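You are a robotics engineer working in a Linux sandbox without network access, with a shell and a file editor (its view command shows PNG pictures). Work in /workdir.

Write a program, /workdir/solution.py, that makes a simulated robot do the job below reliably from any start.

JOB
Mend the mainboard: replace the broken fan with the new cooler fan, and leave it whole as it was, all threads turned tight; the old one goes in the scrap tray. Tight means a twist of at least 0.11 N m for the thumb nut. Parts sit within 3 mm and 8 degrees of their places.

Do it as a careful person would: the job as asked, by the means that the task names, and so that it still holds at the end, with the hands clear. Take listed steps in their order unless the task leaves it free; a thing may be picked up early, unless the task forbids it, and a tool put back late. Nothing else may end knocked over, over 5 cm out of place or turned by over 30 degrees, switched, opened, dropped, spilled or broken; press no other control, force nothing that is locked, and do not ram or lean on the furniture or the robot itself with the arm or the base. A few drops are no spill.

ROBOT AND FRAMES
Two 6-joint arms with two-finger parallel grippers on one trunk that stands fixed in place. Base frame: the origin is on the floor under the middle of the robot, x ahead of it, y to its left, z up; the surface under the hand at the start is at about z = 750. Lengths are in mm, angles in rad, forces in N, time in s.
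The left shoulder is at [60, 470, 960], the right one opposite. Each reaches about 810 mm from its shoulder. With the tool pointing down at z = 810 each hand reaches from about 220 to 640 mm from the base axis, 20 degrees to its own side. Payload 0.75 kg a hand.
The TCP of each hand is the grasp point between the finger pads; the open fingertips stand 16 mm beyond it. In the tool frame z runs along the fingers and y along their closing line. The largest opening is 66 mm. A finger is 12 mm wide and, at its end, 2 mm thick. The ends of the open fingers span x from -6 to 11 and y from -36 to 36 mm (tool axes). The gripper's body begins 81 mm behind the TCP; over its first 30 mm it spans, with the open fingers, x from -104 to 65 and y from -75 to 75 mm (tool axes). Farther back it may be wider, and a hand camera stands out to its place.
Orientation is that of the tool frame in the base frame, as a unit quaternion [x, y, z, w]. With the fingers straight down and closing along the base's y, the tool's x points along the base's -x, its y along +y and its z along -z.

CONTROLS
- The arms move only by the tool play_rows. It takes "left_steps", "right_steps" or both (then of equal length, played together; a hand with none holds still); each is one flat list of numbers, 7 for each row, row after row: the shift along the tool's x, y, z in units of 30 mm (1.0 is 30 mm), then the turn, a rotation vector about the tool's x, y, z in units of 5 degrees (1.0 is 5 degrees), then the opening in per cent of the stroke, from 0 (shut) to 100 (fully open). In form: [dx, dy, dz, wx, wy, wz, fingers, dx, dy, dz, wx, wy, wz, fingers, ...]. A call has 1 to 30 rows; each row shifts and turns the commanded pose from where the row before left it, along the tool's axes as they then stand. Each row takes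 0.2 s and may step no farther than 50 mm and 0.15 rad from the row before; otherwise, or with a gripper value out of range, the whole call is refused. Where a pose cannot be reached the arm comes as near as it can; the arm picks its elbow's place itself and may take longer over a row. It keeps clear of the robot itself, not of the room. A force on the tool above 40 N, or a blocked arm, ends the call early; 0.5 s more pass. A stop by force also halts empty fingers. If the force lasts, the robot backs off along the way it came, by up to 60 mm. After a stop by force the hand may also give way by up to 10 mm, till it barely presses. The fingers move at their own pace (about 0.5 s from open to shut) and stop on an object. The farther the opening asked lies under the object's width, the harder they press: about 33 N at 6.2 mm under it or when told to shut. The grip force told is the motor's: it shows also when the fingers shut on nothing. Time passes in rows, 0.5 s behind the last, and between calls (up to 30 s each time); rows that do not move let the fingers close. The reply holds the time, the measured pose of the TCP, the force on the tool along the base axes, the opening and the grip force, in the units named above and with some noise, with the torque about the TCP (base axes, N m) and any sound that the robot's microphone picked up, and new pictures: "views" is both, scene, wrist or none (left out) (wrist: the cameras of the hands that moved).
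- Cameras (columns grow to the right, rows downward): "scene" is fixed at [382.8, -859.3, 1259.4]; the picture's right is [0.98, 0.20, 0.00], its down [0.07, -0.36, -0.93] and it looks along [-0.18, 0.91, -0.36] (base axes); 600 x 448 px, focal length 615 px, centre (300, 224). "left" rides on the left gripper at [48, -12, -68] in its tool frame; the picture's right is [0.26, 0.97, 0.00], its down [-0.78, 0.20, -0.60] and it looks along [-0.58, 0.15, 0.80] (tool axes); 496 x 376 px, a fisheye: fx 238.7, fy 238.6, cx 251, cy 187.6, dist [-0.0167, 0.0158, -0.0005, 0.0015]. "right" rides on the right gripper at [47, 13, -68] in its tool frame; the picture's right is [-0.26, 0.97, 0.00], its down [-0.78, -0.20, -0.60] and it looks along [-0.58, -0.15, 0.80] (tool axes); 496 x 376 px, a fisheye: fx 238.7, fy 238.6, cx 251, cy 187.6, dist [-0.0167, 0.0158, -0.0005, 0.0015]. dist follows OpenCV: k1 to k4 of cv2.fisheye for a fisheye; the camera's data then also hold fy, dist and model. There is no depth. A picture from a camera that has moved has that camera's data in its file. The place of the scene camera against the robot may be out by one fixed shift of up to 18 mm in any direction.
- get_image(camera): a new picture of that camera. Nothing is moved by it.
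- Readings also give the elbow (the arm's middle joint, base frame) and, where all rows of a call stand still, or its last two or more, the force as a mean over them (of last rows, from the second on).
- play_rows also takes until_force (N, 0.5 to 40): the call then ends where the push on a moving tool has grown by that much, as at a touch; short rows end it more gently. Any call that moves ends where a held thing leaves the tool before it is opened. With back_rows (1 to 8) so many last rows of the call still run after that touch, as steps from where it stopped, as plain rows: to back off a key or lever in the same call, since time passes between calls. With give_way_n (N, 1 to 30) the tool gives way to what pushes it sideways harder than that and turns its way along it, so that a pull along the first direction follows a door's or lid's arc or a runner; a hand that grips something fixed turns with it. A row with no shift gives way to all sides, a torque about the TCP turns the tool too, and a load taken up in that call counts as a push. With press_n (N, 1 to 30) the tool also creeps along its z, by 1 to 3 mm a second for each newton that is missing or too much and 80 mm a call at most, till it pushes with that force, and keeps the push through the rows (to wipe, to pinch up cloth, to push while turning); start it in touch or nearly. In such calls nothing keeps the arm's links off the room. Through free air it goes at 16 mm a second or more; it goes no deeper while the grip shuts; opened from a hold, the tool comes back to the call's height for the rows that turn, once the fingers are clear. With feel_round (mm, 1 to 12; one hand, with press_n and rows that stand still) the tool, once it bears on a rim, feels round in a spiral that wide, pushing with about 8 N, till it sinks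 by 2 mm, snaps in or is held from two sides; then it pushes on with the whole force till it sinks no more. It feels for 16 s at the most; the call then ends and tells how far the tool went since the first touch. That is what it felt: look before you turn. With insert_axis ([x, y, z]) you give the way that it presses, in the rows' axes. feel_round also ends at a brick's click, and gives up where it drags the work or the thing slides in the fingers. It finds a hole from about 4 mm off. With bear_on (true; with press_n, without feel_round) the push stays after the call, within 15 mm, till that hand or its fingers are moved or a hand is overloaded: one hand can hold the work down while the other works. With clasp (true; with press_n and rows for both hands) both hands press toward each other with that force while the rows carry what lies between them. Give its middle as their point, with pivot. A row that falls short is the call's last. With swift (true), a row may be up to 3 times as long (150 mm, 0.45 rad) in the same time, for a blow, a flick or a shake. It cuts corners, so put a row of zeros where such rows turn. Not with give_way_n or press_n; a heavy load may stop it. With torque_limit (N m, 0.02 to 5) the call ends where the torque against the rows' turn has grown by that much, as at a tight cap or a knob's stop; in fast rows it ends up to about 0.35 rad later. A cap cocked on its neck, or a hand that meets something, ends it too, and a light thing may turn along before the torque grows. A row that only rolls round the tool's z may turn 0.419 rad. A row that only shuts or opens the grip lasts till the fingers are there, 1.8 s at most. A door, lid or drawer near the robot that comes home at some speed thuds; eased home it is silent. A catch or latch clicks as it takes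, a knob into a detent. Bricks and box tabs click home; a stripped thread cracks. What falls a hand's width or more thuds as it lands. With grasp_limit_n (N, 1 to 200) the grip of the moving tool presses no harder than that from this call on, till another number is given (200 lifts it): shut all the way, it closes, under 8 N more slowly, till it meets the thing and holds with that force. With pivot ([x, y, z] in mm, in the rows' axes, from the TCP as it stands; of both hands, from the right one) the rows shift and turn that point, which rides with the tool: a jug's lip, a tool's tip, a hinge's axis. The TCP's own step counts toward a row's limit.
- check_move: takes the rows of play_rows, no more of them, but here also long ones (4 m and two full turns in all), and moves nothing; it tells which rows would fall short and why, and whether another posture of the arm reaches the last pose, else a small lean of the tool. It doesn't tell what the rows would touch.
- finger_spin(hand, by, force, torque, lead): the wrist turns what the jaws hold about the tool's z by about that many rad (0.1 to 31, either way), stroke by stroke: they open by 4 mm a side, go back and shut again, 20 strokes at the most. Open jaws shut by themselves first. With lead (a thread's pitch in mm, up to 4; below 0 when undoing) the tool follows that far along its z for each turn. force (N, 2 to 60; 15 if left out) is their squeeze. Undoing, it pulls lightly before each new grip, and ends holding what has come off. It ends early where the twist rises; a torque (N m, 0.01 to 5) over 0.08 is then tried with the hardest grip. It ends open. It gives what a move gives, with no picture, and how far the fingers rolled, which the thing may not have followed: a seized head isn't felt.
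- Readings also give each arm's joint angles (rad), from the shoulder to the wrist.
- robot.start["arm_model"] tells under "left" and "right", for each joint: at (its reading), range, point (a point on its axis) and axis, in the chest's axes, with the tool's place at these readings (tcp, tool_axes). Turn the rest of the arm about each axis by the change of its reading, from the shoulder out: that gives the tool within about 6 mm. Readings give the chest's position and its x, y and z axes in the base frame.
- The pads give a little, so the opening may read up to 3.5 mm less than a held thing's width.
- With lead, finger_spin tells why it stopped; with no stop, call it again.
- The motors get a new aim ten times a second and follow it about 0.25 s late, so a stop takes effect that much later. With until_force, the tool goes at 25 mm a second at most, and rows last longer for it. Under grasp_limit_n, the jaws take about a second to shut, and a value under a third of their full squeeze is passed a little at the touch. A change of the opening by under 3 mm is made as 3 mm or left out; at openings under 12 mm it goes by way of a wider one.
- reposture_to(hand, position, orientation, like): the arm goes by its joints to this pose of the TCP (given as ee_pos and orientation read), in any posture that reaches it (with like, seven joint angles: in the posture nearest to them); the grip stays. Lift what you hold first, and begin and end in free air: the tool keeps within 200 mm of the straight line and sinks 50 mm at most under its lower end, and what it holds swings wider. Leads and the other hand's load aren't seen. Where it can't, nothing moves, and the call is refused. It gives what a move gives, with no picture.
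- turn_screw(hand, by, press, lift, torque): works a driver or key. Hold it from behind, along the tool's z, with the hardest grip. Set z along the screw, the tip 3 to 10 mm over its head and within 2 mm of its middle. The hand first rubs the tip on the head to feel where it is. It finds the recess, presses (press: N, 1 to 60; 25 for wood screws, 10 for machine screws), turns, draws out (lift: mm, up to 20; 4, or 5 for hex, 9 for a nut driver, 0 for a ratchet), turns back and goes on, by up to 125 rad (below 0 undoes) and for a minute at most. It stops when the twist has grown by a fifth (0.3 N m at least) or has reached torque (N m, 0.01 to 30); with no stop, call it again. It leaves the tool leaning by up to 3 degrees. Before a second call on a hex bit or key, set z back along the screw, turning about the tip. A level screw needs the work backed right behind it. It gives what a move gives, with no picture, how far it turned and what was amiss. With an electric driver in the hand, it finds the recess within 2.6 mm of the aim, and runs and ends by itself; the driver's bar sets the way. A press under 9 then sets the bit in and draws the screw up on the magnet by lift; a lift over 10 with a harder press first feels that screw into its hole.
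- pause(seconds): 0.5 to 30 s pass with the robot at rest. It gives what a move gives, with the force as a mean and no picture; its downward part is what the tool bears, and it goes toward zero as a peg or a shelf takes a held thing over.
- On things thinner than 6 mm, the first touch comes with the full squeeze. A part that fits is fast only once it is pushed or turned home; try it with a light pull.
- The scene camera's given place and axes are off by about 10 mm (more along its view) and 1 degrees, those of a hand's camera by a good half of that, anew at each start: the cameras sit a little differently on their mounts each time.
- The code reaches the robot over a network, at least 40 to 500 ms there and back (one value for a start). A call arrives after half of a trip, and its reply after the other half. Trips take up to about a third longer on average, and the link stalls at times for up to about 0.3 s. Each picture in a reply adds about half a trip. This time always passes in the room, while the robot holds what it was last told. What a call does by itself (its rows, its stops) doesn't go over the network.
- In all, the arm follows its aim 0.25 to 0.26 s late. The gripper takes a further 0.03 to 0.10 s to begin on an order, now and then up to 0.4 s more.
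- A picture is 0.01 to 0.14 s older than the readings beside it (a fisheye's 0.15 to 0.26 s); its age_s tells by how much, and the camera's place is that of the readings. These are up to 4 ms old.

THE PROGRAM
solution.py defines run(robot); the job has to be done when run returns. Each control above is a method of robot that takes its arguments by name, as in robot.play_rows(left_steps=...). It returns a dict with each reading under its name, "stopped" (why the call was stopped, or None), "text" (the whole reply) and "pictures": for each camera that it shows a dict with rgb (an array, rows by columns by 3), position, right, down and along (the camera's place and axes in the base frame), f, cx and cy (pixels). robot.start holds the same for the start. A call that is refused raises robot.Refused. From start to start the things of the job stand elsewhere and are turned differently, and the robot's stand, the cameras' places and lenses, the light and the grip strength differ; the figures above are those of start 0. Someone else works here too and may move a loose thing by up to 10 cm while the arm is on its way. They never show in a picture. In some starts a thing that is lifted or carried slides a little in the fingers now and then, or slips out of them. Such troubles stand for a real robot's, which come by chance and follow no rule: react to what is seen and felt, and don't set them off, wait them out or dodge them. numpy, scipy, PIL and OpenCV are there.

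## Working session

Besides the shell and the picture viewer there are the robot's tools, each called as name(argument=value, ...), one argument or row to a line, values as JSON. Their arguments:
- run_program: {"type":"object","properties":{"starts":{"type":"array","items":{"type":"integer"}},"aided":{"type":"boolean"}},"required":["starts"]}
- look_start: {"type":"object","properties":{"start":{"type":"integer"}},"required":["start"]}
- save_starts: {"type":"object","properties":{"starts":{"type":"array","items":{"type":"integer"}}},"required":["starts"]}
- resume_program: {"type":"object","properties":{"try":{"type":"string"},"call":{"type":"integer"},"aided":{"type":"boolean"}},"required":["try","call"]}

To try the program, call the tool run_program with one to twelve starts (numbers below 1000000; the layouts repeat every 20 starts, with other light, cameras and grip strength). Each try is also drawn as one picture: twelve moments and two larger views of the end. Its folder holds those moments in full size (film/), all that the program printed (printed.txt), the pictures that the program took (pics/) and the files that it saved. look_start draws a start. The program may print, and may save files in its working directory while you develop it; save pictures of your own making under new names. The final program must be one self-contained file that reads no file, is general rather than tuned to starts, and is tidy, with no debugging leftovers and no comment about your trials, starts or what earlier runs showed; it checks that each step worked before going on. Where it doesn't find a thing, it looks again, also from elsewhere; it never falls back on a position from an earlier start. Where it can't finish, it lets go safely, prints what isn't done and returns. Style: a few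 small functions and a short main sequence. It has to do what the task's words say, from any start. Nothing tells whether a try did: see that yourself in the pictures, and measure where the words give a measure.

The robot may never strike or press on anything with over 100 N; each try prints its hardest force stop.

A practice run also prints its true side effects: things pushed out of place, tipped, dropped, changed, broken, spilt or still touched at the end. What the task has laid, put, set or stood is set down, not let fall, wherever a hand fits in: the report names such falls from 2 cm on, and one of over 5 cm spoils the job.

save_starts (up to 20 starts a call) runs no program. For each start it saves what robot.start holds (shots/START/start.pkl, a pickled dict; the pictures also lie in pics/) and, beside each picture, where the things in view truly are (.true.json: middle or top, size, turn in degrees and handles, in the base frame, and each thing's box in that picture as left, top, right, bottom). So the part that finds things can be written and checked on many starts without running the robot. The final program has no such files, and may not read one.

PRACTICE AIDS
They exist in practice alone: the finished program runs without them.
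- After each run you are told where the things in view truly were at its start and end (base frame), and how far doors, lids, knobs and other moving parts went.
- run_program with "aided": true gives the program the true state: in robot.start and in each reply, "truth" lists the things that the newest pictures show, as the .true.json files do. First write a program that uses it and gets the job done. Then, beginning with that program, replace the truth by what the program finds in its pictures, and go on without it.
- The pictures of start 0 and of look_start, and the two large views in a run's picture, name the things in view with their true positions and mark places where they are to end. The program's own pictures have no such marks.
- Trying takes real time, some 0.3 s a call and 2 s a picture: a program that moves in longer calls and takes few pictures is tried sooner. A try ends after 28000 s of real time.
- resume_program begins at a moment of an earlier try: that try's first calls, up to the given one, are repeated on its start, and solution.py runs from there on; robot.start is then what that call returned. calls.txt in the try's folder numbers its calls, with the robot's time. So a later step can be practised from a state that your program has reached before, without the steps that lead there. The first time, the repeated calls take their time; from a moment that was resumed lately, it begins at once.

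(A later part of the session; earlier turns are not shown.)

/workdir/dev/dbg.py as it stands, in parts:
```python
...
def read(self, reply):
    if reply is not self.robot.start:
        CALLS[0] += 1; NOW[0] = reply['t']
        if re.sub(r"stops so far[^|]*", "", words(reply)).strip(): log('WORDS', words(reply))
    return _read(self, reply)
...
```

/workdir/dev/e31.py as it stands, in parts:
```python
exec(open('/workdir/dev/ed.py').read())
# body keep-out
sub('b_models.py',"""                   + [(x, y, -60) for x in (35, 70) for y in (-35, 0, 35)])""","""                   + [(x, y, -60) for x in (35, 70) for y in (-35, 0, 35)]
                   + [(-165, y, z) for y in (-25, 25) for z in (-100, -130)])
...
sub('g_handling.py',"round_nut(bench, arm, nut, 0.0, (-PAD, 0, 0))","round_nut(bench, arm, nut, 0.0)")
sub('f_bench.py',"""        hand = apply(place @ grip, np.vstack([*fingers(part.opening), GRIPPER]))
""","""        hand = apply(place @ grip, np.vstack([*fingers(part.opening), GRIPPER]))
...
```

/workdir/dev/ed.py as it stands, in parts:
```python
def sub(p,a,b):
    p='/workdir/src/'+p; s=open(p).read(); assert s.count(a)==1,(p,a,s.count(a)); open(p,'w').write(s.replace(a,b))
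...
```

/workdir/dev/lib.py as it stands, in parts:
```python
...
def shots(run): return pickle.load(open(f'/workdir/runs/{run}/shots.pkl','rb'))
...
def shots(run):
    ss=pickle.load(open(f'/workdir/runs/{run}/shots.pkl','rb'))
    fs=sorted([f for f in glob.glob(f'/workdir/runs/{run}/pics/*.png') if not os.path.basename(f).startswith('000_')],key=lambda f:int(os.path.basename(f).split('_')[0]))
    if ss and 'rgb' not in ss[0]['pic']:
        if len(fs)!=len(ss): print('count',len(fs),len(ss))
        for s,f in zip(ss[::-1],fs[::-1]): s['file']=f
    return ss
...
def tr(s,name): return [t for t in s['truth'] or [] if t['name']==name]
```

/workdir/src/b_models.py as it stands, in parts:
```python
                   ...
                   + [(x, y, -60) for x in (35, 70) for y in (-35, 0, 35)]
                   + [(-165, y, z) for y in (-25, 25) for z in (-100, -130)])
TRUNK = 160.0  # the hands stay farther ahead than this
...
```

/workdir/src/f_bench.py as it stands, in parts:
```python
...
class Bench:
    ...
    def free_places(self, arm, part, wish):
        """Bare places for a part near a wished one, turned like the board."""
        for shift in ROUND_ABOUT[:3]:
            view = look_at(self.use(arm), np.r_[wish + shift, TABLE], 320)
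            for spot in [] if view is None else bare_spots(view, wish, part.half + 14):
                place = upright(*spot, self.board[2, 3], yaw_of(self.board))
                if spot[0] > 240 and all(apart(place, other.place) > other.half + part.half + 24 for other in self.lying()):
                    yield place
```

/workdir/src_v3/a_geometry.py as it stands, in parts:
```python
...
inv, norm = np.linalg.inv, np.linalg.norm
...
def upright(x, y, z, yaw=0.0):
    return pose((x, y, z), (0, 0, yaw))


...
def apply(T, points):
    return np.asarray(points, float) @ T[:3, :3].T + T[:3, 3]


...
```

```bash
cd /workdir; cut -c1-260 runs/024_start19/log.txt; grep "shift" runs/023_start19/log.txt | tail -3
```

```text
   0 probe 0 0 0 320 right hand would fall short: row 3, 4 (row 3: the arm would meet the other arm; short by 27.0 mm and 0.0 rad; another posture of the arm reaches the last pose)
   0 probe 0 0 0.4 320 right hand would fall short: row 2, 3, 4 (row 2: the arm would meet the other arm; short by 36.0 mm and 0.035 rad; another posture of the arm reaches the last pose)
   0 probe 0 0 -0.4 320 right hand would fall short: row 2, 3 (row 2: the arm is stretched; short by 29.0 mm and 0.035 rad; another posture of the arm reaches the last pose)
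   0 probe 0 1.57 0 320 right hand would fall short: row 3, 4 (row 3: the arm would meet the other arm; short by 26.0 mm and 0.0 rad; another posture of the arm reaches the last pose)
   0 probe 0 2.8 0 320 right hand would fall short: row 3, 4 (row 3: the arm would meet the other arm; short by 27.0 mm and 0.0 rad; another posture of the arm reaches the last pose)
   0 probe 0 2.8 0.4 240 right hand would fall short: row 3 (row 3: the arm would meet the other arm; short by 13.0 mm and 0.0 rad; another posture of the arm reaches the last pose)
   0 probe 0 2.8 -0.4 320 right hand would fall short: row 2, 3, 4 (row 2: the arm would meet the other arm; short by 68.0 mm and 0.244 rad; another posture of the arm reaches the last pose)
   0 probe -150 0 0 200 right hand would fall short: row 4 (row 4: the arm would meet the robot's body; short by 15.0 mm and 0.0 rad; no clear posture reaches the last pose from here; it does with the tool turned by [-0.192, 0.192, 0.0] rad about the base axes
   0 probe -150 0 0.4 260 right hand would fall short: row 4 (row 4: the arm would meet the robot's body; short by 12.0 mm and 0.0 rad; no clear posture reaches the last pose from here; it does with the tool turned by [-0.175, 0.192, -0.07] rad about the base 
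   0 probe -150 0 -0.4 180 right hand would fall short: row 4 (row 4: the arm would meet the robot's body; short by 76.0 mm and 0.0 rad; no clear posture reaches the last pose from here)
   0 probe -150 1.57 0 220 right hand would fall short: row 4 (row 4: the arm would meet the robot's body; short by 49.0 mm and 0.0 rad; no clear posture reaches the last pose from here; it does with the tool turned by [-0.367, 0.367, 0.0] rad about the base a
   0 probe -150 2.8 0 200 right hand would fall short: row 4 (row 4: the arm would meet the robot's body; short by 51.0 mm and 0.0 rad; no clear posture reaches the last pose from here; it does with the tool turned by [-0.227, 0.471, 0.0] rad about the base ax
   0 probe -150 2.8 0.4 180 right hand would fall short: row 4 (row 4: the arm would meet the robot's body; short by 81.0 mm and 0.0 rad; no clear posture reaches the last pose from here)
   0 probe -150 2.8 -0.4 300 right hand would fall short: row 4 (row 4: the arm would meet the robot's body; short by 13.0 mm and 0.0 rad; no clear posture reaches the last pose from here; it does with the tool turned by [-0.105, 0.227, -0.07] rad about the ba
   0 probe -300 0 0 200 right hand would fall short: row 4 (row 4: the arm would meet the robot's body; short by 19.0 mm and 0.0 rad; no clear posture reaches the last pose from here; it does with the tool turned by [-0.192, 0.192, 0.0] rad about the base axes
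   0 probe -300 0 0.4 260 right hand would fall short: row 4 (row 4: the arm would meet the robot's body; short by 15.0 mm and 0.0 rad; no clear posture reaches the last pose from here; it does with the tool turned by [-0.175, 0.192, -0.07] rad about the base 
   0 probe -300 0 -0.4 180 right hand would fall short: row 4 (row 4: the arm would meet the robot's body; short by 78.0 mm and 0.0 rad; no clear posture reaches the last pose from here)
   0 probe -300 1.57 0 220 right hand would fall short: row 4 (row 4: the arm would meet the robot's body; short by 51.0 mm and 0.0 rad; no clear posture reaches the last pose from here; it does with the tool turned by [-0.367, 0.367, 0.0] rad about the base a
   0 probe -300 2.8 0 200 right hand would fall short: row 4 (row 4: the arm would meet the robot's body; short by 53.0 mm and 0.0 rad; no clear posture reaches the last pose from here; it does with the tool turned by [-0.227, 0.471, 0.0] rad about the base ax
   0 probe -300 2.8 0.4 180 right hand would fall short: row 4 (row 4: the arm would meet the robot's body; short by 83.0 mm and 0.0 rad; no clear posture reaches the last pose from here)
   0 probe -300 2.8 -0.4 300 right hand would fall short: row 4 (row 4: the arm would meet the robot's body; short by 15.0 mm and 0.0 rad; no clear posture reaches the last pose from here; it does with the tool turned by [-0.105, 0.227, -0.07] rad about the ba
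   0 probe -470 0 0 220 right hand would fall short: row 4 (row 4: the arm would meet the robot's body; short by 39.0 mm and 0.0 rad; no clear posture reaches the last pose from here; it does with the tool turned by [-0.192, 0.192, 0.0] rad about the base axes
   0 probe -470 0 0.4 260 right hand would fall short: row 4 (row 4: the arm would meet the robot's body; short by 17.0 mm and 0.0 rad; no clear posture reaches the last pose from here; it does with the tool turned by [-0.175, 0.192, -0.07] rad about the base 
   0 probe -470 0 -0.4 180 right hand would fall short: row 4 (row 4: the arm would meet the robot's body; short by 123.0 mm and 0.0 rad; no clear posture reaches the last pose from here)
   0 probe -470 1.57 0 240 right hand would fall short: row 4 (row 4: the arm would meet the robot's body; short by 24.0 mm and 0.0 rad; no clear posture reaches the last pose from here; it does with the tool turned by [-0.192, 0.192, 0.0] rad about the base a
   0 probe -470 2.8 0 260 right hand would fall short: row 4 (row 4: the arm would meet the robot's body; short by 26.0 mm and 0.0 rad; no clear posture reaches the last pose from here; it does with the tool turned by [-0.244, 0.087, 0.0] rad about the base ax
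   0 probe -470 2.8 0.4 200 right hand would fall short: row 4 (row 4: the arm would meet the robot's body; short by 8.0 mm and 0.0 rad; no clear posture reaches the last pose from here; it does with the tool turned by [-0.105, 0.227, 0.07] rad about the base 
   0 probe -470 2.8 -0.4 300 right hand would fall short: row 4 (row 4: the arm would meet the robot's body; short by 61.0 mm and 0.0 rad; no clear posture reaches the last pose from here; it does with the tool turned by [-0.105, 0.227, -0.07] rad about the ba
   0 probe -600 0 0 200 right hand would fall short: row 4 (row 4: the arm would meet the robot's body; short by 19.0 mm and 0.0 rad; no clear posture reaches the last pose from here; it does with the tool turned by [-0.192, 0.192, 0.0] rad about the base axes
   0 probe -600 0 0.4 260 right hand would fall short: row 4 (row 4: the arm would meet the robot's body; short by 17.0 mm and 0.0 rad; no clear posture reaches the last pose from here; it does with the tool turned by [-0.175, 0.192, -0.07] rad about the base 
   0 probe -600 0 -0.4 180 right hand would fall short: row 4 (row 4: the arm would meet the robot's body; short by 79.0 mm and 0.0 rad; no clear posture reaches the last pose from here)
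   0 probe -600 1.57 0 220 right hand would fall short: row 4 (row 4: the arm would meet the robot's body; short by 53.0 mm and 0.0 rad; no clear posture reaches the last pose from here; it does with the tool turned by [-0.367, 0.367, 0.0] rad about the base a
   0 probe -600 2.8 0 320 right hand would fall short: row 2, 3, 4 (row 2: joint 6 at its end (1 is at the shoulder); short by 14.0 mm and 0.087 rad; another posture of the arm reaches the last pose)
   0 probe -600 2.8 0.4 320 right hand would fall short: row 2, 3, 4 (row 2: joint 6 at its end (1 is at the shoulder); short by 15.0 mm and 0.105 rad; another posture of the arm reaches the last pose)
   0 probe -600 2.8 -0.4 320 right hand would fall short: row 2, 3, 4 (row 2: joint 6 at its end (1 is at the shoulder); short by 11.0 mm and 0.07 rad; no clear posture reaches the last pose from here; it does with the tool turned by [-0.227, 0.087, -0.105] ra
 867 look take_from_bench<shift 458
 880 look take_from_bench<shift 467
 888 look set_down<shift 471
```

```bash
cd /workdir; cat > dev/e32.py <<'EOF'
exec(open('/workdir/dev/ed.py').read())
sub('b_models.py',"""                   + [(-165, y, z) for y in (-25, 25) for z in (-100, -130)])""","""                   + [(x, y, z) for x, z in ((-165, -100), (-165, -130), (50, -200)) for y in (-40, 40)])""")
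sub('f_bench.py',"spot[0] > 240","spot[0] > TRUNK + 95")
EOF
python3 dev/e32.py; rm dev/probe; python3 build.py dev/dbg.py dev/exp_drop.py
```

```text
1214 lines
```

run_program(
  starts=[0,1,2,3,4,5],
  aided=true,
)

```text
start 0: the program ran to its end; ended at 727 s after 368 calls; force stops 0; side effects: mb fan worn was dropped, not set down; picture: runs/025_start0/film.png
truly, at the start (base frame, mm): mainboard middle [288.0, -144.0, 805.0], turned -90.0 degrees; cooler fan middle [345.0, 142.0, 757.0], turned -86.0 degrees; air duct middle [288.0, -144.0, 820.0], turned -90.0 degrees; dust filter middle [288.0, -144.0, 831.0], turned -90.0 degrees; fan grille middle [288.0, -144.0, 840.0], turned -90.0 degrees; brass spacer middle [268.0, -124.0, 849.0], turned -90.0 degrees; brass spacer middle [308.0, -164.0, 849.0], turned -90.0 degrees; thumb nut middle [268.0, -124.0, 860.0], turned -90.0 degrees; thumb nut middle [308.0, -164.0, 860.0], turned -90.0 degrees; broken fan middle [288.0, -144.0, 805.0], turned -90.0 degrees; scrap top [265.0, 242.0, 754.0], turned 133.0 degrees; hard drive middle [492.0, -35.0, 760.0], turned -88.0 degrees; cross screwdriver middle [435.0, -455.0, 765.0], turned -86.0 degrees; usb stick middle [500.0, -470.0, 754.0], turned -80.0 degrees; dock erase button middle [559.0, -475.0, 777.0], slid to -0.0 (shut 0.0, open 2.0); patch lead middle [502.0, 159.0, 753.0]
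truly, at the end (base frame, mm): mainboard middle [287.0, -145.0, 805.0], turned -90.0 degrees; cooler fan middle [345.0, 142.0, 757.0], turned -86.0 degrees; air duct middle [216.0, -159.0, 782.0], turned 135.0 degrees; dust filter middle [334.0, -278.0, 759.0], turned 172.0 degrees; fan grille middle [286.0, -282.0, 754.0], turned 89.0 degrees; brass spacer middle [305.0, -185.0, 775.0], turned 90.0 degrees; brass spacer middle [216.0, -252.0, 755.0], turned -89.0 degrees; thumb nut middle [172.0, -211.0, 756.0], turned 159.0 degrees; thumb nut middle [334.0, -200.0, 780.0], turned 162.0 degrees; broken fan middle [254.0, -256.0, 766.0], turned -87.0 degrees; scrap top [265.0, 242.0, 754.0], turned 133.0 degrees; scrap tray middle [265.0, 242.0, 765.0], turned 133.0 degrees; cross screwdriver middle [435.0, -455.0, 765.0], turned -86.0 degrees; hard drive middle [492.0, -295.0, 760.0], turned -89.0 degrees; usb stick middle [500.0, -470.0, 754.0], turned -80.0 degrees; steel parts dish middle [490.0, 335.0, 771.0], turned -90.0 degrees
truly, parts that move: dock erase button slides from 0 (shut) to 2 (open) mm: -0 at the start, -0 to -0 on the way, -0 at the end; dock test button slides from 0 (shut) to 2 (open) mm: -0 at the start, -0 to -0 on the way, -0 at the end; dock clone button slides from 0 (shut) to 2 (open) mm: -0 at the start, -0 to -0 on the way, -0 at the end; label print button slides from 0 (shut) to 2 (open) mm: -0 at the start, -0 to -0 on the way, -0 at the end

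start 1: the program crashed; ended at 673 s after 311 calls; force stops 1, the hardest at 44 N; side effects: mb duct is still touched; mb fan worn is still touched; picture: runs/025_start1/film.png
truly, at the start (base frame, mm): mainboard middle [326.0, -135.0, 805.0], turned -95.0 degrees; cooler fan middle [387.0, 30.0, 757.0], turned -86.0 degrees; air duct middle [326.0, -135.0, 820.0], turned -95.0 degrees; dust filter middle [326.0, -135.0, 831.0], turned -95.0 degrees; fan grille middle [326.0, -135.0, 840.0], turned -95.0 degrees; brass spacer middle [308.0, -113.0, 849.0], turned -95.0 degrees; brass spacer middle [344.0, -157.0, 849.0], turned -95.0 degrees; thumb nut middle [308.0, -113.0, 860.0], turned -95.0 degrees; thumb nut middle [344.0, -157.0, 860.0], turned -95.0 degrees; broken fan middle [326.0, -135.0, 805.0], turned -95.0 degrees; scrap top [340.0, 185.0, 754.0], turned -92.0 degrees; hard drive middle [542.0, -395.0, 760.0], turned -89.0 degrees; hard drive middle [543.0, -266.0, 760.0], turned -91.0 degrees; scrap tray middle [340.0, 185.0, 765.0], turned -92.0 degrees; cross screwdriver middle [485.0, -555.0, 765.0], turned -86.0 degrees; dock clone button middle [609.0, -485.0, 777.0], slid to -0.0 (shut 0.0, open 2.0)
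truly, at the end (base frame, mm): mainboard middle [325.0, -135.0, 805.0], turned -95.0 degrees; cooler fan middle [387.0, 30.0, 757.0], turned -86.0 degrees; air duct middle [349.0, -160.0, 805.0], turned -59.0 degrees; dust filter middle [268.0, -247.0, 765.0], turned -95.0 degrees; fan grille middle [354.0, -195.0, 779.0], turned -100.0 degrees; brass spacer middle [352.0, -263.0, 755.0], turned -109.0 degrees; brass spacer middle [334.0, -270.0, 755.0], turned -95.0 degrees; thumb nut middle [284.0, -246.0, 756.0], turned 121.0 degrees; thumb nut middle [303.0, -678.0, 759.0], turned 79.0 degrees; broken fan middle [325.0, -135.0, 805.0], turned -95.0 degrees; scrap top [340.0, 185.0, 754.0], turned -92.0 degrees; hard drive middle [542.0, -135.0, 760.0], turned -88.0 degrees; hard drive middle [543.0, -266.0, 760.0], turned -91.0 degrees; scrap tray middle [340.0, 185.0, 765.0], turned -92.0 degrees; patch lead middle [552.0, 59.0, 753.0]; right patch plug middle [618.0, -40.0, 757.0], turned -90.0 degrees
truly, parts that move: dock clone button slides from 0 (shut) to 2 (open) mm: -0 at the start, -0 to -0 on the way, -0 at the end; label print button slides from 0 (shut) to 2 (open) mm: -0 at the start, -0 to -0 on the way, -0 at the end
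Traceback (most recent call last):
  File "solution.py", line 1200, in run
    take_from_stack(bench, arm, part, None)
    ~~~~~~~~~~~~~~~^^^^^^^^^^^^^^^^^^^^^^^^
  File "solution.py", line 819, in take_from_stack
    shut_on(arm, part, place, part.grip())
    ~~~~~~~^^^^^^^^^^^^^^^^^^^^^^^^^^^^^^^
  File "solution.py", line 782, in shut_on
    arm.settle(place @ grip, .8, 10)
    ~~~~~~~~~~^^^^^^^^^^^^^^^^^^^^^^
  File "solution.py", line 515, in settle
    self.move(goal, pace)
    ~~~~~~~~~^^^^^^^^^^^^
  File "solution.py", line 498, in move
    self.play(aims + aims[-1:])
    ~~~~~~~~~^^^^^^^^^^^^^^^^^^
  File "solution.py", line 475, in play
    raise Mishap(stopped or f"the {self.side} arm fell short")
<run_path>.Mishap: stopped in row 10 (right hand): the force on the tool passed its limit at 44 N (the readings are from after the stop); the commanded pose is now the measured one

start 2: the program ran to its end; ended at 649 s after 341 calls; force stops 0; side effects: mb fan worn was dropped, not set down; picture: runs/025_start2/film.png
truly, at the start (base frame, mm): mainboard middle [394.0, -153.0, 805.0], turned -89.0 degrees; cooler fan middle [399.0, 84.0, 757.0], turned -80.0 degrees; air duct middle [394.0, -153.0, 820.0], turned -89.0 degrees; dust filter middle [394.0, -153.0, 831.0], turned -89.0 degrees; fan grille middle [394.0, -153.0, 840.0], turned -89.0 degrees; brass spacer middle [373.0, -134.0, 849.0], turned -89.0 degrees; brass spacer middle [414.0, -173.0, 849.0], turned -89.0 degrees; thumb nut middle [373.0, -134.0, 860.0], turned -89.0 degrees; thumb nut middle [414.0, -173.0, 860.0], turned -89.0 degrees; broken fan middle [394.0, -153.0, 805.0], turned -89.0 degrees; scrap top [403.0, 200.0, 754.0], turned -158.0 degrees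; hard drive middle [592.0, -345.0, 760.0], turned -89.0 degrees; cross screwdriver middle [535.0, -505.0, 765.0], turned -86.0 degrees; hard drive middle [593.0, -216.0, 760.0], turned -91.0 degrees; scrap tray middle [403.0, 200.0, 765.0], turned -158.0 degrees; dock clone button middle [659.0, -435.0, 777.0], slid to -0.0 (shut 0.0, open 2.0)
truly, at the end (base frame, mm): mainboard middle [393.0, -154.0, 805.0], turned -89.0 degrees; cooler fan middle [399.0, 84.0, 757.0], turned -80.0 degrees; air duct middle [307.0, -267.0, 776.0], turned 92.0 degrees; dust filter middle [370.0, -285.0, 760.0], turned -146.0 degrees; fan grille middle [362.0, -209.0, 779.0], turned -90.0 degrees; brass spacer middle [402.0, -287.0, 755.0], turned -89.0 degrees; brass spacer middle [340.0, -267.0, 755.0], turned 115.0 degrees; thumb nut middle [376.0, -194.0, 785.0], turned -134.0 degrees; thumb nut middle [346.0, -149.0, 778.0], turned -138.0 degrees; broken fan middle [320.0, -296.0, 763.0], turned -100.0 degrees; scrap top [403.0, 200.0, 754.0], turned -158.0 degrees; cross screwdriver middle [535.0, -505.0, 765.0], turned -86.0 degrees; scrap tray middle [403.0, 200.0, 765.0], turned -158.0 degrees; hard drive middle [592.0, -345.0, 760.0], turned -89.0 degrees; hard drive middle [593.0, -216.0, 760.0], turned -91.0 degrees; usb stick middle [600.0, -520.0, 754.0], turned -80.0 degrees
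truly, parts that move: dock clone button slides from 0 (shut) to 2 (open) mm: -0 at the start, -0 to -0 on the way, -0 at the end

start 3: the program crashed; ended at 699 s after 348 calls; force stops 0; side effects: mb duct is still touched; picture: runs/025_start3/film.png
truly, at the start (base frame, mm): mainboard middle [293.0, -142.0, 805.0], turned -86.0 degrees; cooler fan middle [351.0, 83.0, 757.0], turned -87.0 degrees; air duct middle [293.0, -142.0, 820.0], turned -86.0 degrees; dust filter middle [293.0, -142.0, 831.0], turned -86.0 degrees; fan grille middle [293.0, -142.0, 840.0], turned -86.0 degrees; brass spacer middle [272.0, -123.0, 849.0], turned -86.0 degrees; brass spacer middle [315.0, -161.0, 849.0], turned -86.0 degrees; thumb nut middle [272.0, -123.0, 860.0], turned -86.0 degrees; thumb nut middle [315.0, -161.0, 860.0], turned -86.0 degrees; broken fan middle [293.0, -142.0, 805.0], turned -86.0 degrees; scrap top [290.0, 235.0, 754.0], turned -92.0 degrees; patch lead middle [503.0, 109.0, 753.0]; hard drive middle [492.0, -85.0, 760.0], turned -89.0 degrees; scrap tray middle [290.0, 235.0, 765.0], turned -92.0 degrees; hard drive middle [492.0, -345.0, 760.0], turned -89.0 degrees; right patch plug middle [568.0, 10.0, 757.0], turned -90.0 degrees
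truly, at the end (base frame, mm): mainboard middle [293.0, -142.0, 805.0], turned -86.0 degrees; cooler fan middle [351.0, 83.0, 757.0], turned -87.0 degrees; air duct middle [293.0, -140.0, 877.0], turned -86.0 degrees; dust filter middle [291.0, -140.0, 888.0], turned -87.0 degrees; fan grille middle [259.0, -244.0, 770.0], turned -92.0 degrees; brass spacer middle [272.0, -272.0, 755.0], turned -88.0 degrees; brass spacer middle [305.0, -288.0, 755.0], turned 61.0 degrees; thumb nut middle [272.0, -291.0, 756.0], turned 148.0 degrees; thumb nut middle [312.0, -253.0, 756.0], turned -173.0 degrees; broken fan middle [293.0, -142.0, 805.0], turned -86.0 degrees; scrap top [290.0, 235.0, 754.0], turned -92.0 degrees; hard drive middle [492.0, -85.0, 760.0], turned -89.0 degrees; hard drive middle [493.0, -216.0, 760.0], turned -91.0 degrees; scrap tray middle [290.0, 235.0, 765.0], turned -92.0 degrees; hard drive middle [492.0, -345.0, 760.0], turned -89.0 degrees; right patch plug middle [568.0, 10.0, 757.0], turned -90.0 degrees
truly, parts that move: dock clone button slides from 0 (shut) to 2 (open) mm: -0 at the start, -0 to -0 on the way, -0 at the end; dock test button slides from 0 (shut) to 2 (open) mm: -0 at the start, -0 to -0 on the way, -0 at the end; dock erase button slides from 0 (shut) to 2 (open) mm: -0 at the start, -0 to -0 on the way, -0 at the end
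Traceback (most recent call last):
  File "solution.py", line 1200, in run
    take_from_stack(bench, arm, part, None)
    ~~~~~~~~~~~~~~~^^^^^^^^^^^^^^^^^^^^^^^^
  File "solution.py", line 823, in take_from_stack
    see_load(arm, view)
    ~~~~~~~~^^^^^^^^^^^
  File "solution.py", line 776, in see_load
    raise Mishap(f"the {part.name} does not sit well in the fingers")
<run_path>.Mishap: the air duct does not sit well in the fingers

start 4: the program ran to its end; ended at 743 s after 340 calls; force stops 0; side effects: mb spacer on the floor; mb fan worn was dropped, not set down; picture: runs/025_start4/film.png
truly, at the start (base frame, mm): mainboard middle [326.0, -158.0, 805.0], turned -108.0 degrees; cooler fan middle [397.0, 113.0, 757.0], turned -87.0 degrees; air duct middle [326.0, -158.0, 820.0], turned -108.0 degrees; dust filter middle [326.0, -158.0, 831.0], turned -108.0 degrees; fan grille middle [326.0, -158.0, 840.0], turned -108.0 degrees; brass spacer middle [313.0, -133.0, 849.0], turned -108.0 degrees; brass spacer middle [339.0, -183.0, 849.0], turned -108.0 degrees; thumb nut middle [313.0, -133.0, 860.0], turned -108.0 degrees; thumb nut middle [339.0, -183.0, 860.0], turned -108.0 degrees; broken fan middle [326.0, -158.0, 805.0], turned -108.0 degrees; scrap top [316.0, 245.0, 754.0], turned 124.0 degrees; hard drive middle [542.0, -35.0, 760.0], turned -88.0 degrees; scrap tray middle [316.0, 245.0, 765.0], turned 124.0 degrees; hard drive middle [542.0, -295.0, 760.0], turned -89.0 degrees; patch lead middle [552.0, 159.0, 753.0]; cross screwdriver middle [485.0, -455.0, 765.0], turned -86.0 degrees
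truly, at the end (base frame, mm): mainboard middle [325.0, -158.0, 805.0], turned -108.0 degrees; cooler fan middle [397.0, 113.0, 757.0], turned -87.0 degrees; air duct middle [269.0, -217.0, 784.0], turned -109.0 degrees; dust filter middle [296.0, -271.0, 772.0], turned -108.0 degrees; fan grille middle [267.0, -269.0, 764.0], turned -107.0 degrees; brass spacer middle [273.0, -268.0, 755.0], turned 164.0 degrees; thumb nut middle [232.0, -290.0, 756.0], turned 179.0 degrees; thumb nut middle [309.0, -285.0, 759.0], turned 162.0 degrees; broken fan middle [319.0, -248.0, 787.0], turned -107.0 degrees; scrap top [316.0, 245.0, 754.0], turned 124.0 degrees; scrap tray middle [316.0, 245.0, 765.0], turned 124.0 degrees; cross screwdriver middle [485.0, -455.0, 765.0], turned -86.0 degrees; hard drive middle [542.0, -295.0, 760.0], turned -89.0 degrees; usb stick middle [550.0, -470.0, 754.0], turned -80.0 degrees; hard drive middle [543.0, -166.0, 760.0], turned -91.0 degrees; dock clone button middle [609.0, -385.0, 777.0], slid to -0.0 (shut 0.0, open 2.0)
truly, parts that move: dock clone button slides from 0 (shut) to 2 (open) mm: -0 at the start, -0 to -0 on the way, -0 at the end; dock erase button slides from 0 (shut) to 2 (open) mm: -0 at the start, -0 to -0 on the way, -0 at the end

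start 5: the program crashed; ended at 495 s after 232 calls; force stops 0; side effects: mb nut is still touched; picture: runs/025_start5/film.png
truly, at the start (base frame, mm): mainboard middle [396.0, -343.0, 805.0], turned -96.0 degrees; cooler fan middle [406.0, -118.0, 757.0], turned -76.0 degrees; air duct middle [396.0, -343.0, 820.0], turned -96.0 degrees; dust filter middle [396.0, -343.0, 831.0], turned -96.0 degrees; fan grille middle [396.0, -343.0, 840.0], turned -96.0 degrees; brass spacer middle [378.0, -321.0, 849.0], turned -96.0 degrees; brass spacer middle [413.0, -365.0, 849.0], turned -96.0 degrees; thumb nut middle [378.0, -321.0, 860.0], turned -96.0 degrees; thumb nut middle [413.0, -365.0, 860.0], turned -96.0 degrees; broken fan middle [396.0, -343.0, 805.0], turned -96.0 degrees; scrap top [413.0, 64.0, 754.0], turned 71.0 degrees; scrap tray middle [413.0, 64.0, 765.0], turned 71.0 degrees; patch lead middle [602.0, -41.0, 753.0]; steel parts dish middle [590.0, 135.0, 771.0], turned -90.0 degrees; left patch plug middle [668.0, -40.0, 757.0], turned -90.0 degrees; hard drive middle [592.0, -235.0, 760.0], turned -88.0 degrees
truly, at the end (base frame, mm): mainboard middle [395.0, -342.0, 805.0], turned -96.0 degrees; cooler fan middle [406.0, -118.0, 757.0], turned -76.0 degrees; air duct middle [396.0, -342.0, 820.0], turned -96.0 degrees; dust filter middle [396.0, -342.0, 831.0], turned -96.0 degrees; fan grille middle [396.0, -342.0, 840.0], turned -97.0 degrees; brass spacer middle [378.0, -320.0, 849.0], turned -97.0 degrees; brass spacer middle [316.0, -451.0, 755.0], turned -95.0 degrees; thumb nut middle [376.0, -337.0, 850.0], turned -133.0 degrees; thumb nut middle [375.0, -488.0, 756.0], turned -128.0 degrees; broken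 fan middle [396.0, -342.0, 805.0], turned -96.0 degrees; hard drive middle [593.0, -366.0, 760.0], turned -91.0 degrees; hard drive middle [592.0, -235.0, 760.0], turned -88.0 degrees; hard drive middle [592.0, -495.0, 760.0], turned -89.0 degrees; right patch plug middle [668.0, -140.0, 757.0], turned -90.0 degrees; cross screwdriver middle [535.0, -655.0, 765.0], turned -86.0 degrees; patch lead middle [602.0, -41.0, 753.0]
truly, parts that move: label print button slides from 0 (shut) to 2 (open) mm: -0 at the start, -0 to -0 on the way, -0 at the end; dock clone button slides from 0 (shut) to 2 (open) mm: -0 at the start, -0 to -0 on the way, -0 at the end
Traceback (most recent call last):
  File "solution.py", line 1200, in run
    take_from_stack(bench, arm, part, None)
    ~~~~~~~~~~~~~~~^^^^^^^^^^^^^^^^^^^^^^^^
  File "solution.py", line 819, in take_from_stack
    shut_on(arm, part, place, part.grip())
    ~~~~~~~^^^^^^^^^^^^^^^^^^^^^^^^^^^^^^^
  File "solution.py", line 782, in shut_on
    arm.settle(place @ grip, .8, 10)
    ~~~~~~~~~~^^^^^^^^^^^^^^^^^^^^^^
  File "solution.py", line 520, in settle
    self.nudge(goal, within)
    ~~~~~~~~~~^^^^^^^^^^^^^^
  File "solution.py", line 506, in nudge
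    raise Mishap(f"something is in the {self.side} hand's way")
<run_path>.Mishap: something is in the right hand's way
```

```bash
cd /workdir; cat > dev/drops.py <<'EOF'
exec(open('/workdir/dev/lib.py').read())
nm={'grille':'fan grille','spacer':'brass spacer'}
def samples(pat='025'):
    for run in sorted(os.path.basename(d) for d in glob.glob(f'/workdir/runs/{pat}*')):
        ss=[s for s in shots(run) if 'fallen' in s]; known=[]
        for i,s in enumerate(ss):
            ts=tr(s,nm.get(s['fallen'],s['fallen']))
            mb=tr(s,'mainboard')
            s['ts']=ts; s['mb']=mb[0] if mb else None
            yield run,s
if __name__=='__main__':
  last=None
  for run,s in samples():
    if (run,s['index'])==last: continue
    last=(run,s['index']); mb=s['mb']
    B=upright(*mb['centre'][:2],750,np.radians(mb['yaw']+90))
    print(run,s['fallen'],apply(inv(s['board']),s['near'][:3,3])[:2].round(),[(apply(inv(B),t['centre']).round().tolist(),t.get('tilt')) for t in s['ts']])
EOF
python3 dev/drops.py
```

```text
025_start0 thumb nut [ 45. -56.] [([-20.0, 19.0, 110.0], 0), ([46.0, -56.0, 30.0], 0)]
025_start0 thumb nut [-69. -66.] [([-115.0, -67.0, 6.0], 0), ([45.0, -56.0, 30.0], 0)]
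025_start0 spacer [ -69. -101.] [([-20.0, 20.0, 99.0], 0), ([-71.0, -109.0, 8.0], 42)]
025_start0 spacer [ 30. -56.] [([18.0, -37.0, 24.0], 90), ([-71.0, -109.0, 8.0], 41)]
025_start0 grille [  1. -87.] [([-1.0, -138.0, 4.0], 180)]
025_start0 dust filter [-32. -96.] [([47.0, -134.0, 9.0], 171)]
025_start0 air duct [ 2. 25.] [([-25.0, 24.0, 55.0], 56)]
025_start0 broken fan [ -35. -112.] [([-33.0, -111.0, 16.0], 2)]
025_start1 thumb nut [10. 11.] [([-20.0, 20.0, 110.0], 0), ([6.0, 11.0, 100.0], 0)]
025_start1 thumb nut [-22. -95.] [([-31.0, -114.0, 6.0], 180), ([15.0, 7.0, 100.0], 0)]
025_start1 spacer [  13. -123.] [([-20.0, 20.0, 99.0], 0), ([21.0, -134.0, 5.0], 0)]
025_start1 spacer [ 34. -69.] [([34.0, -79.0, 25.0], 90), ([21.0, -134.0, 5.0], 0)]
025_start1 grille [ 34. -55.] [([34.0, -57.0, 30.0], 17)]
025_start1 dust filter [ -44. -114.] [([-47.0, -117.0, 15.0], 18)]
025_start1 air duct [ 15. -25.] [([25.0, -24.0, 54.0], 50)]
025_start2 thumb nut [-46. -52.] [([-20.0, 20.0, 110.0], 0), ([-47.0, 6.0, 28.0], 0)]
025_start2 thumb nut [19.  5.] [([15.0, 6.0, 100.0], 0), ([-47.0, 6.0, 28.0], 0)]
025_start2 spacer [-57. -83.] [([-20.0, 21.0, 99.0], 0), ([-60.0, -84.0, 23.0], 0)]
025_start2 spacer [  11. -128.] [([7.0, -132.0, 5.0], 0), ([-60.0, -84.0, 23.0], 0)]
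025_start2 grille [-27. -68.] [([-33.0, -55.0, 29.0], 17)]
025_start2 dust filter [ -31. -103.] [([-24.0, -115.0, 15.0], 14)]
025_start2 air duct [-65. -70.] [([-94.0, -94.0, 18.0], 19)]
025_start2 broken fan [ -68. -123.] [([-75.0, -141.0, 13.0], 10)]
025_start3 thumb nut [  14. -114.] [([-20.0, 19.0, 110.0], 0), ([11.0, -112.0, 6.0], 0)]
025_start3 thumb nut [-24. -41.] [([-32.0, -133.0, 6.0], 0), ([11.0, -112.0, 6.0], 0)]
025_start3 spacer [  14. -123.] [([-20.0, 19.0, 99.0], 0), ([2.0, -146.0, 5.0], 180)]
025_start3 spacer [23. 11.] [([20.0, 11.0, 99.0], 0), ([2.0, -146.0, 5.0], 180)]
025_start3 grille [-38. -98.] [([-41.0, -99.0, 20.0], 43)]
025_start3 dust filter [1. 1.] [([-2.0, 2.0, 115.0], 0)]
025_start4 thumb nut [  29. -100.] [([-20.0, 21.0, 110.0], 0), ([25.0, -124.0, 9.0], 90)]
025_start4 thumb nut [ -46. -108.] [([-48.0, -154.0, 6.0], 0), ([25.0, -125.0, 9.0], 90)]
025_start4 spacer [ -15. -124.] [([-20.0, 20.0, 99.0], 0), ([-15.0, -121.0, 5.0], 180)]
025_start4 spacer [-61. -59.] [([-266.0, -355.0, -745.0], 0), ([-15.0, -121.0, 5.0], 180)]
025_start4 grille [ -16. -124.] [([-21.0, -123.0, 15.0], 3)]
025_start4 dust filter [  10. -117.] [([7.0, -116.0, 22.0], 3)]
025_start4 air duct [-28. -67.] [([-35.0, -73.0, 34.0], 8)]
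025_start4 broken fan [  9. -84.] [([22.0, -87.0, 37.0], 8)]
025_start5 thumb nut [  4. -94.] [([-19.0, 21.0, 110.0], 0), ([-5.0, -146.0, 6.0], 0)]
025_start5 thumb nut [-15.   4.] [([-20.0, 3.0, 100.0], 0), ([-5.0, -147.0, 6.0], 0)]
025_start5 spacer [ -67. -123.] [([-20.0, 19.0, 99.0], 0), ([-67.0, -117.0, 5.0], 0)]
```

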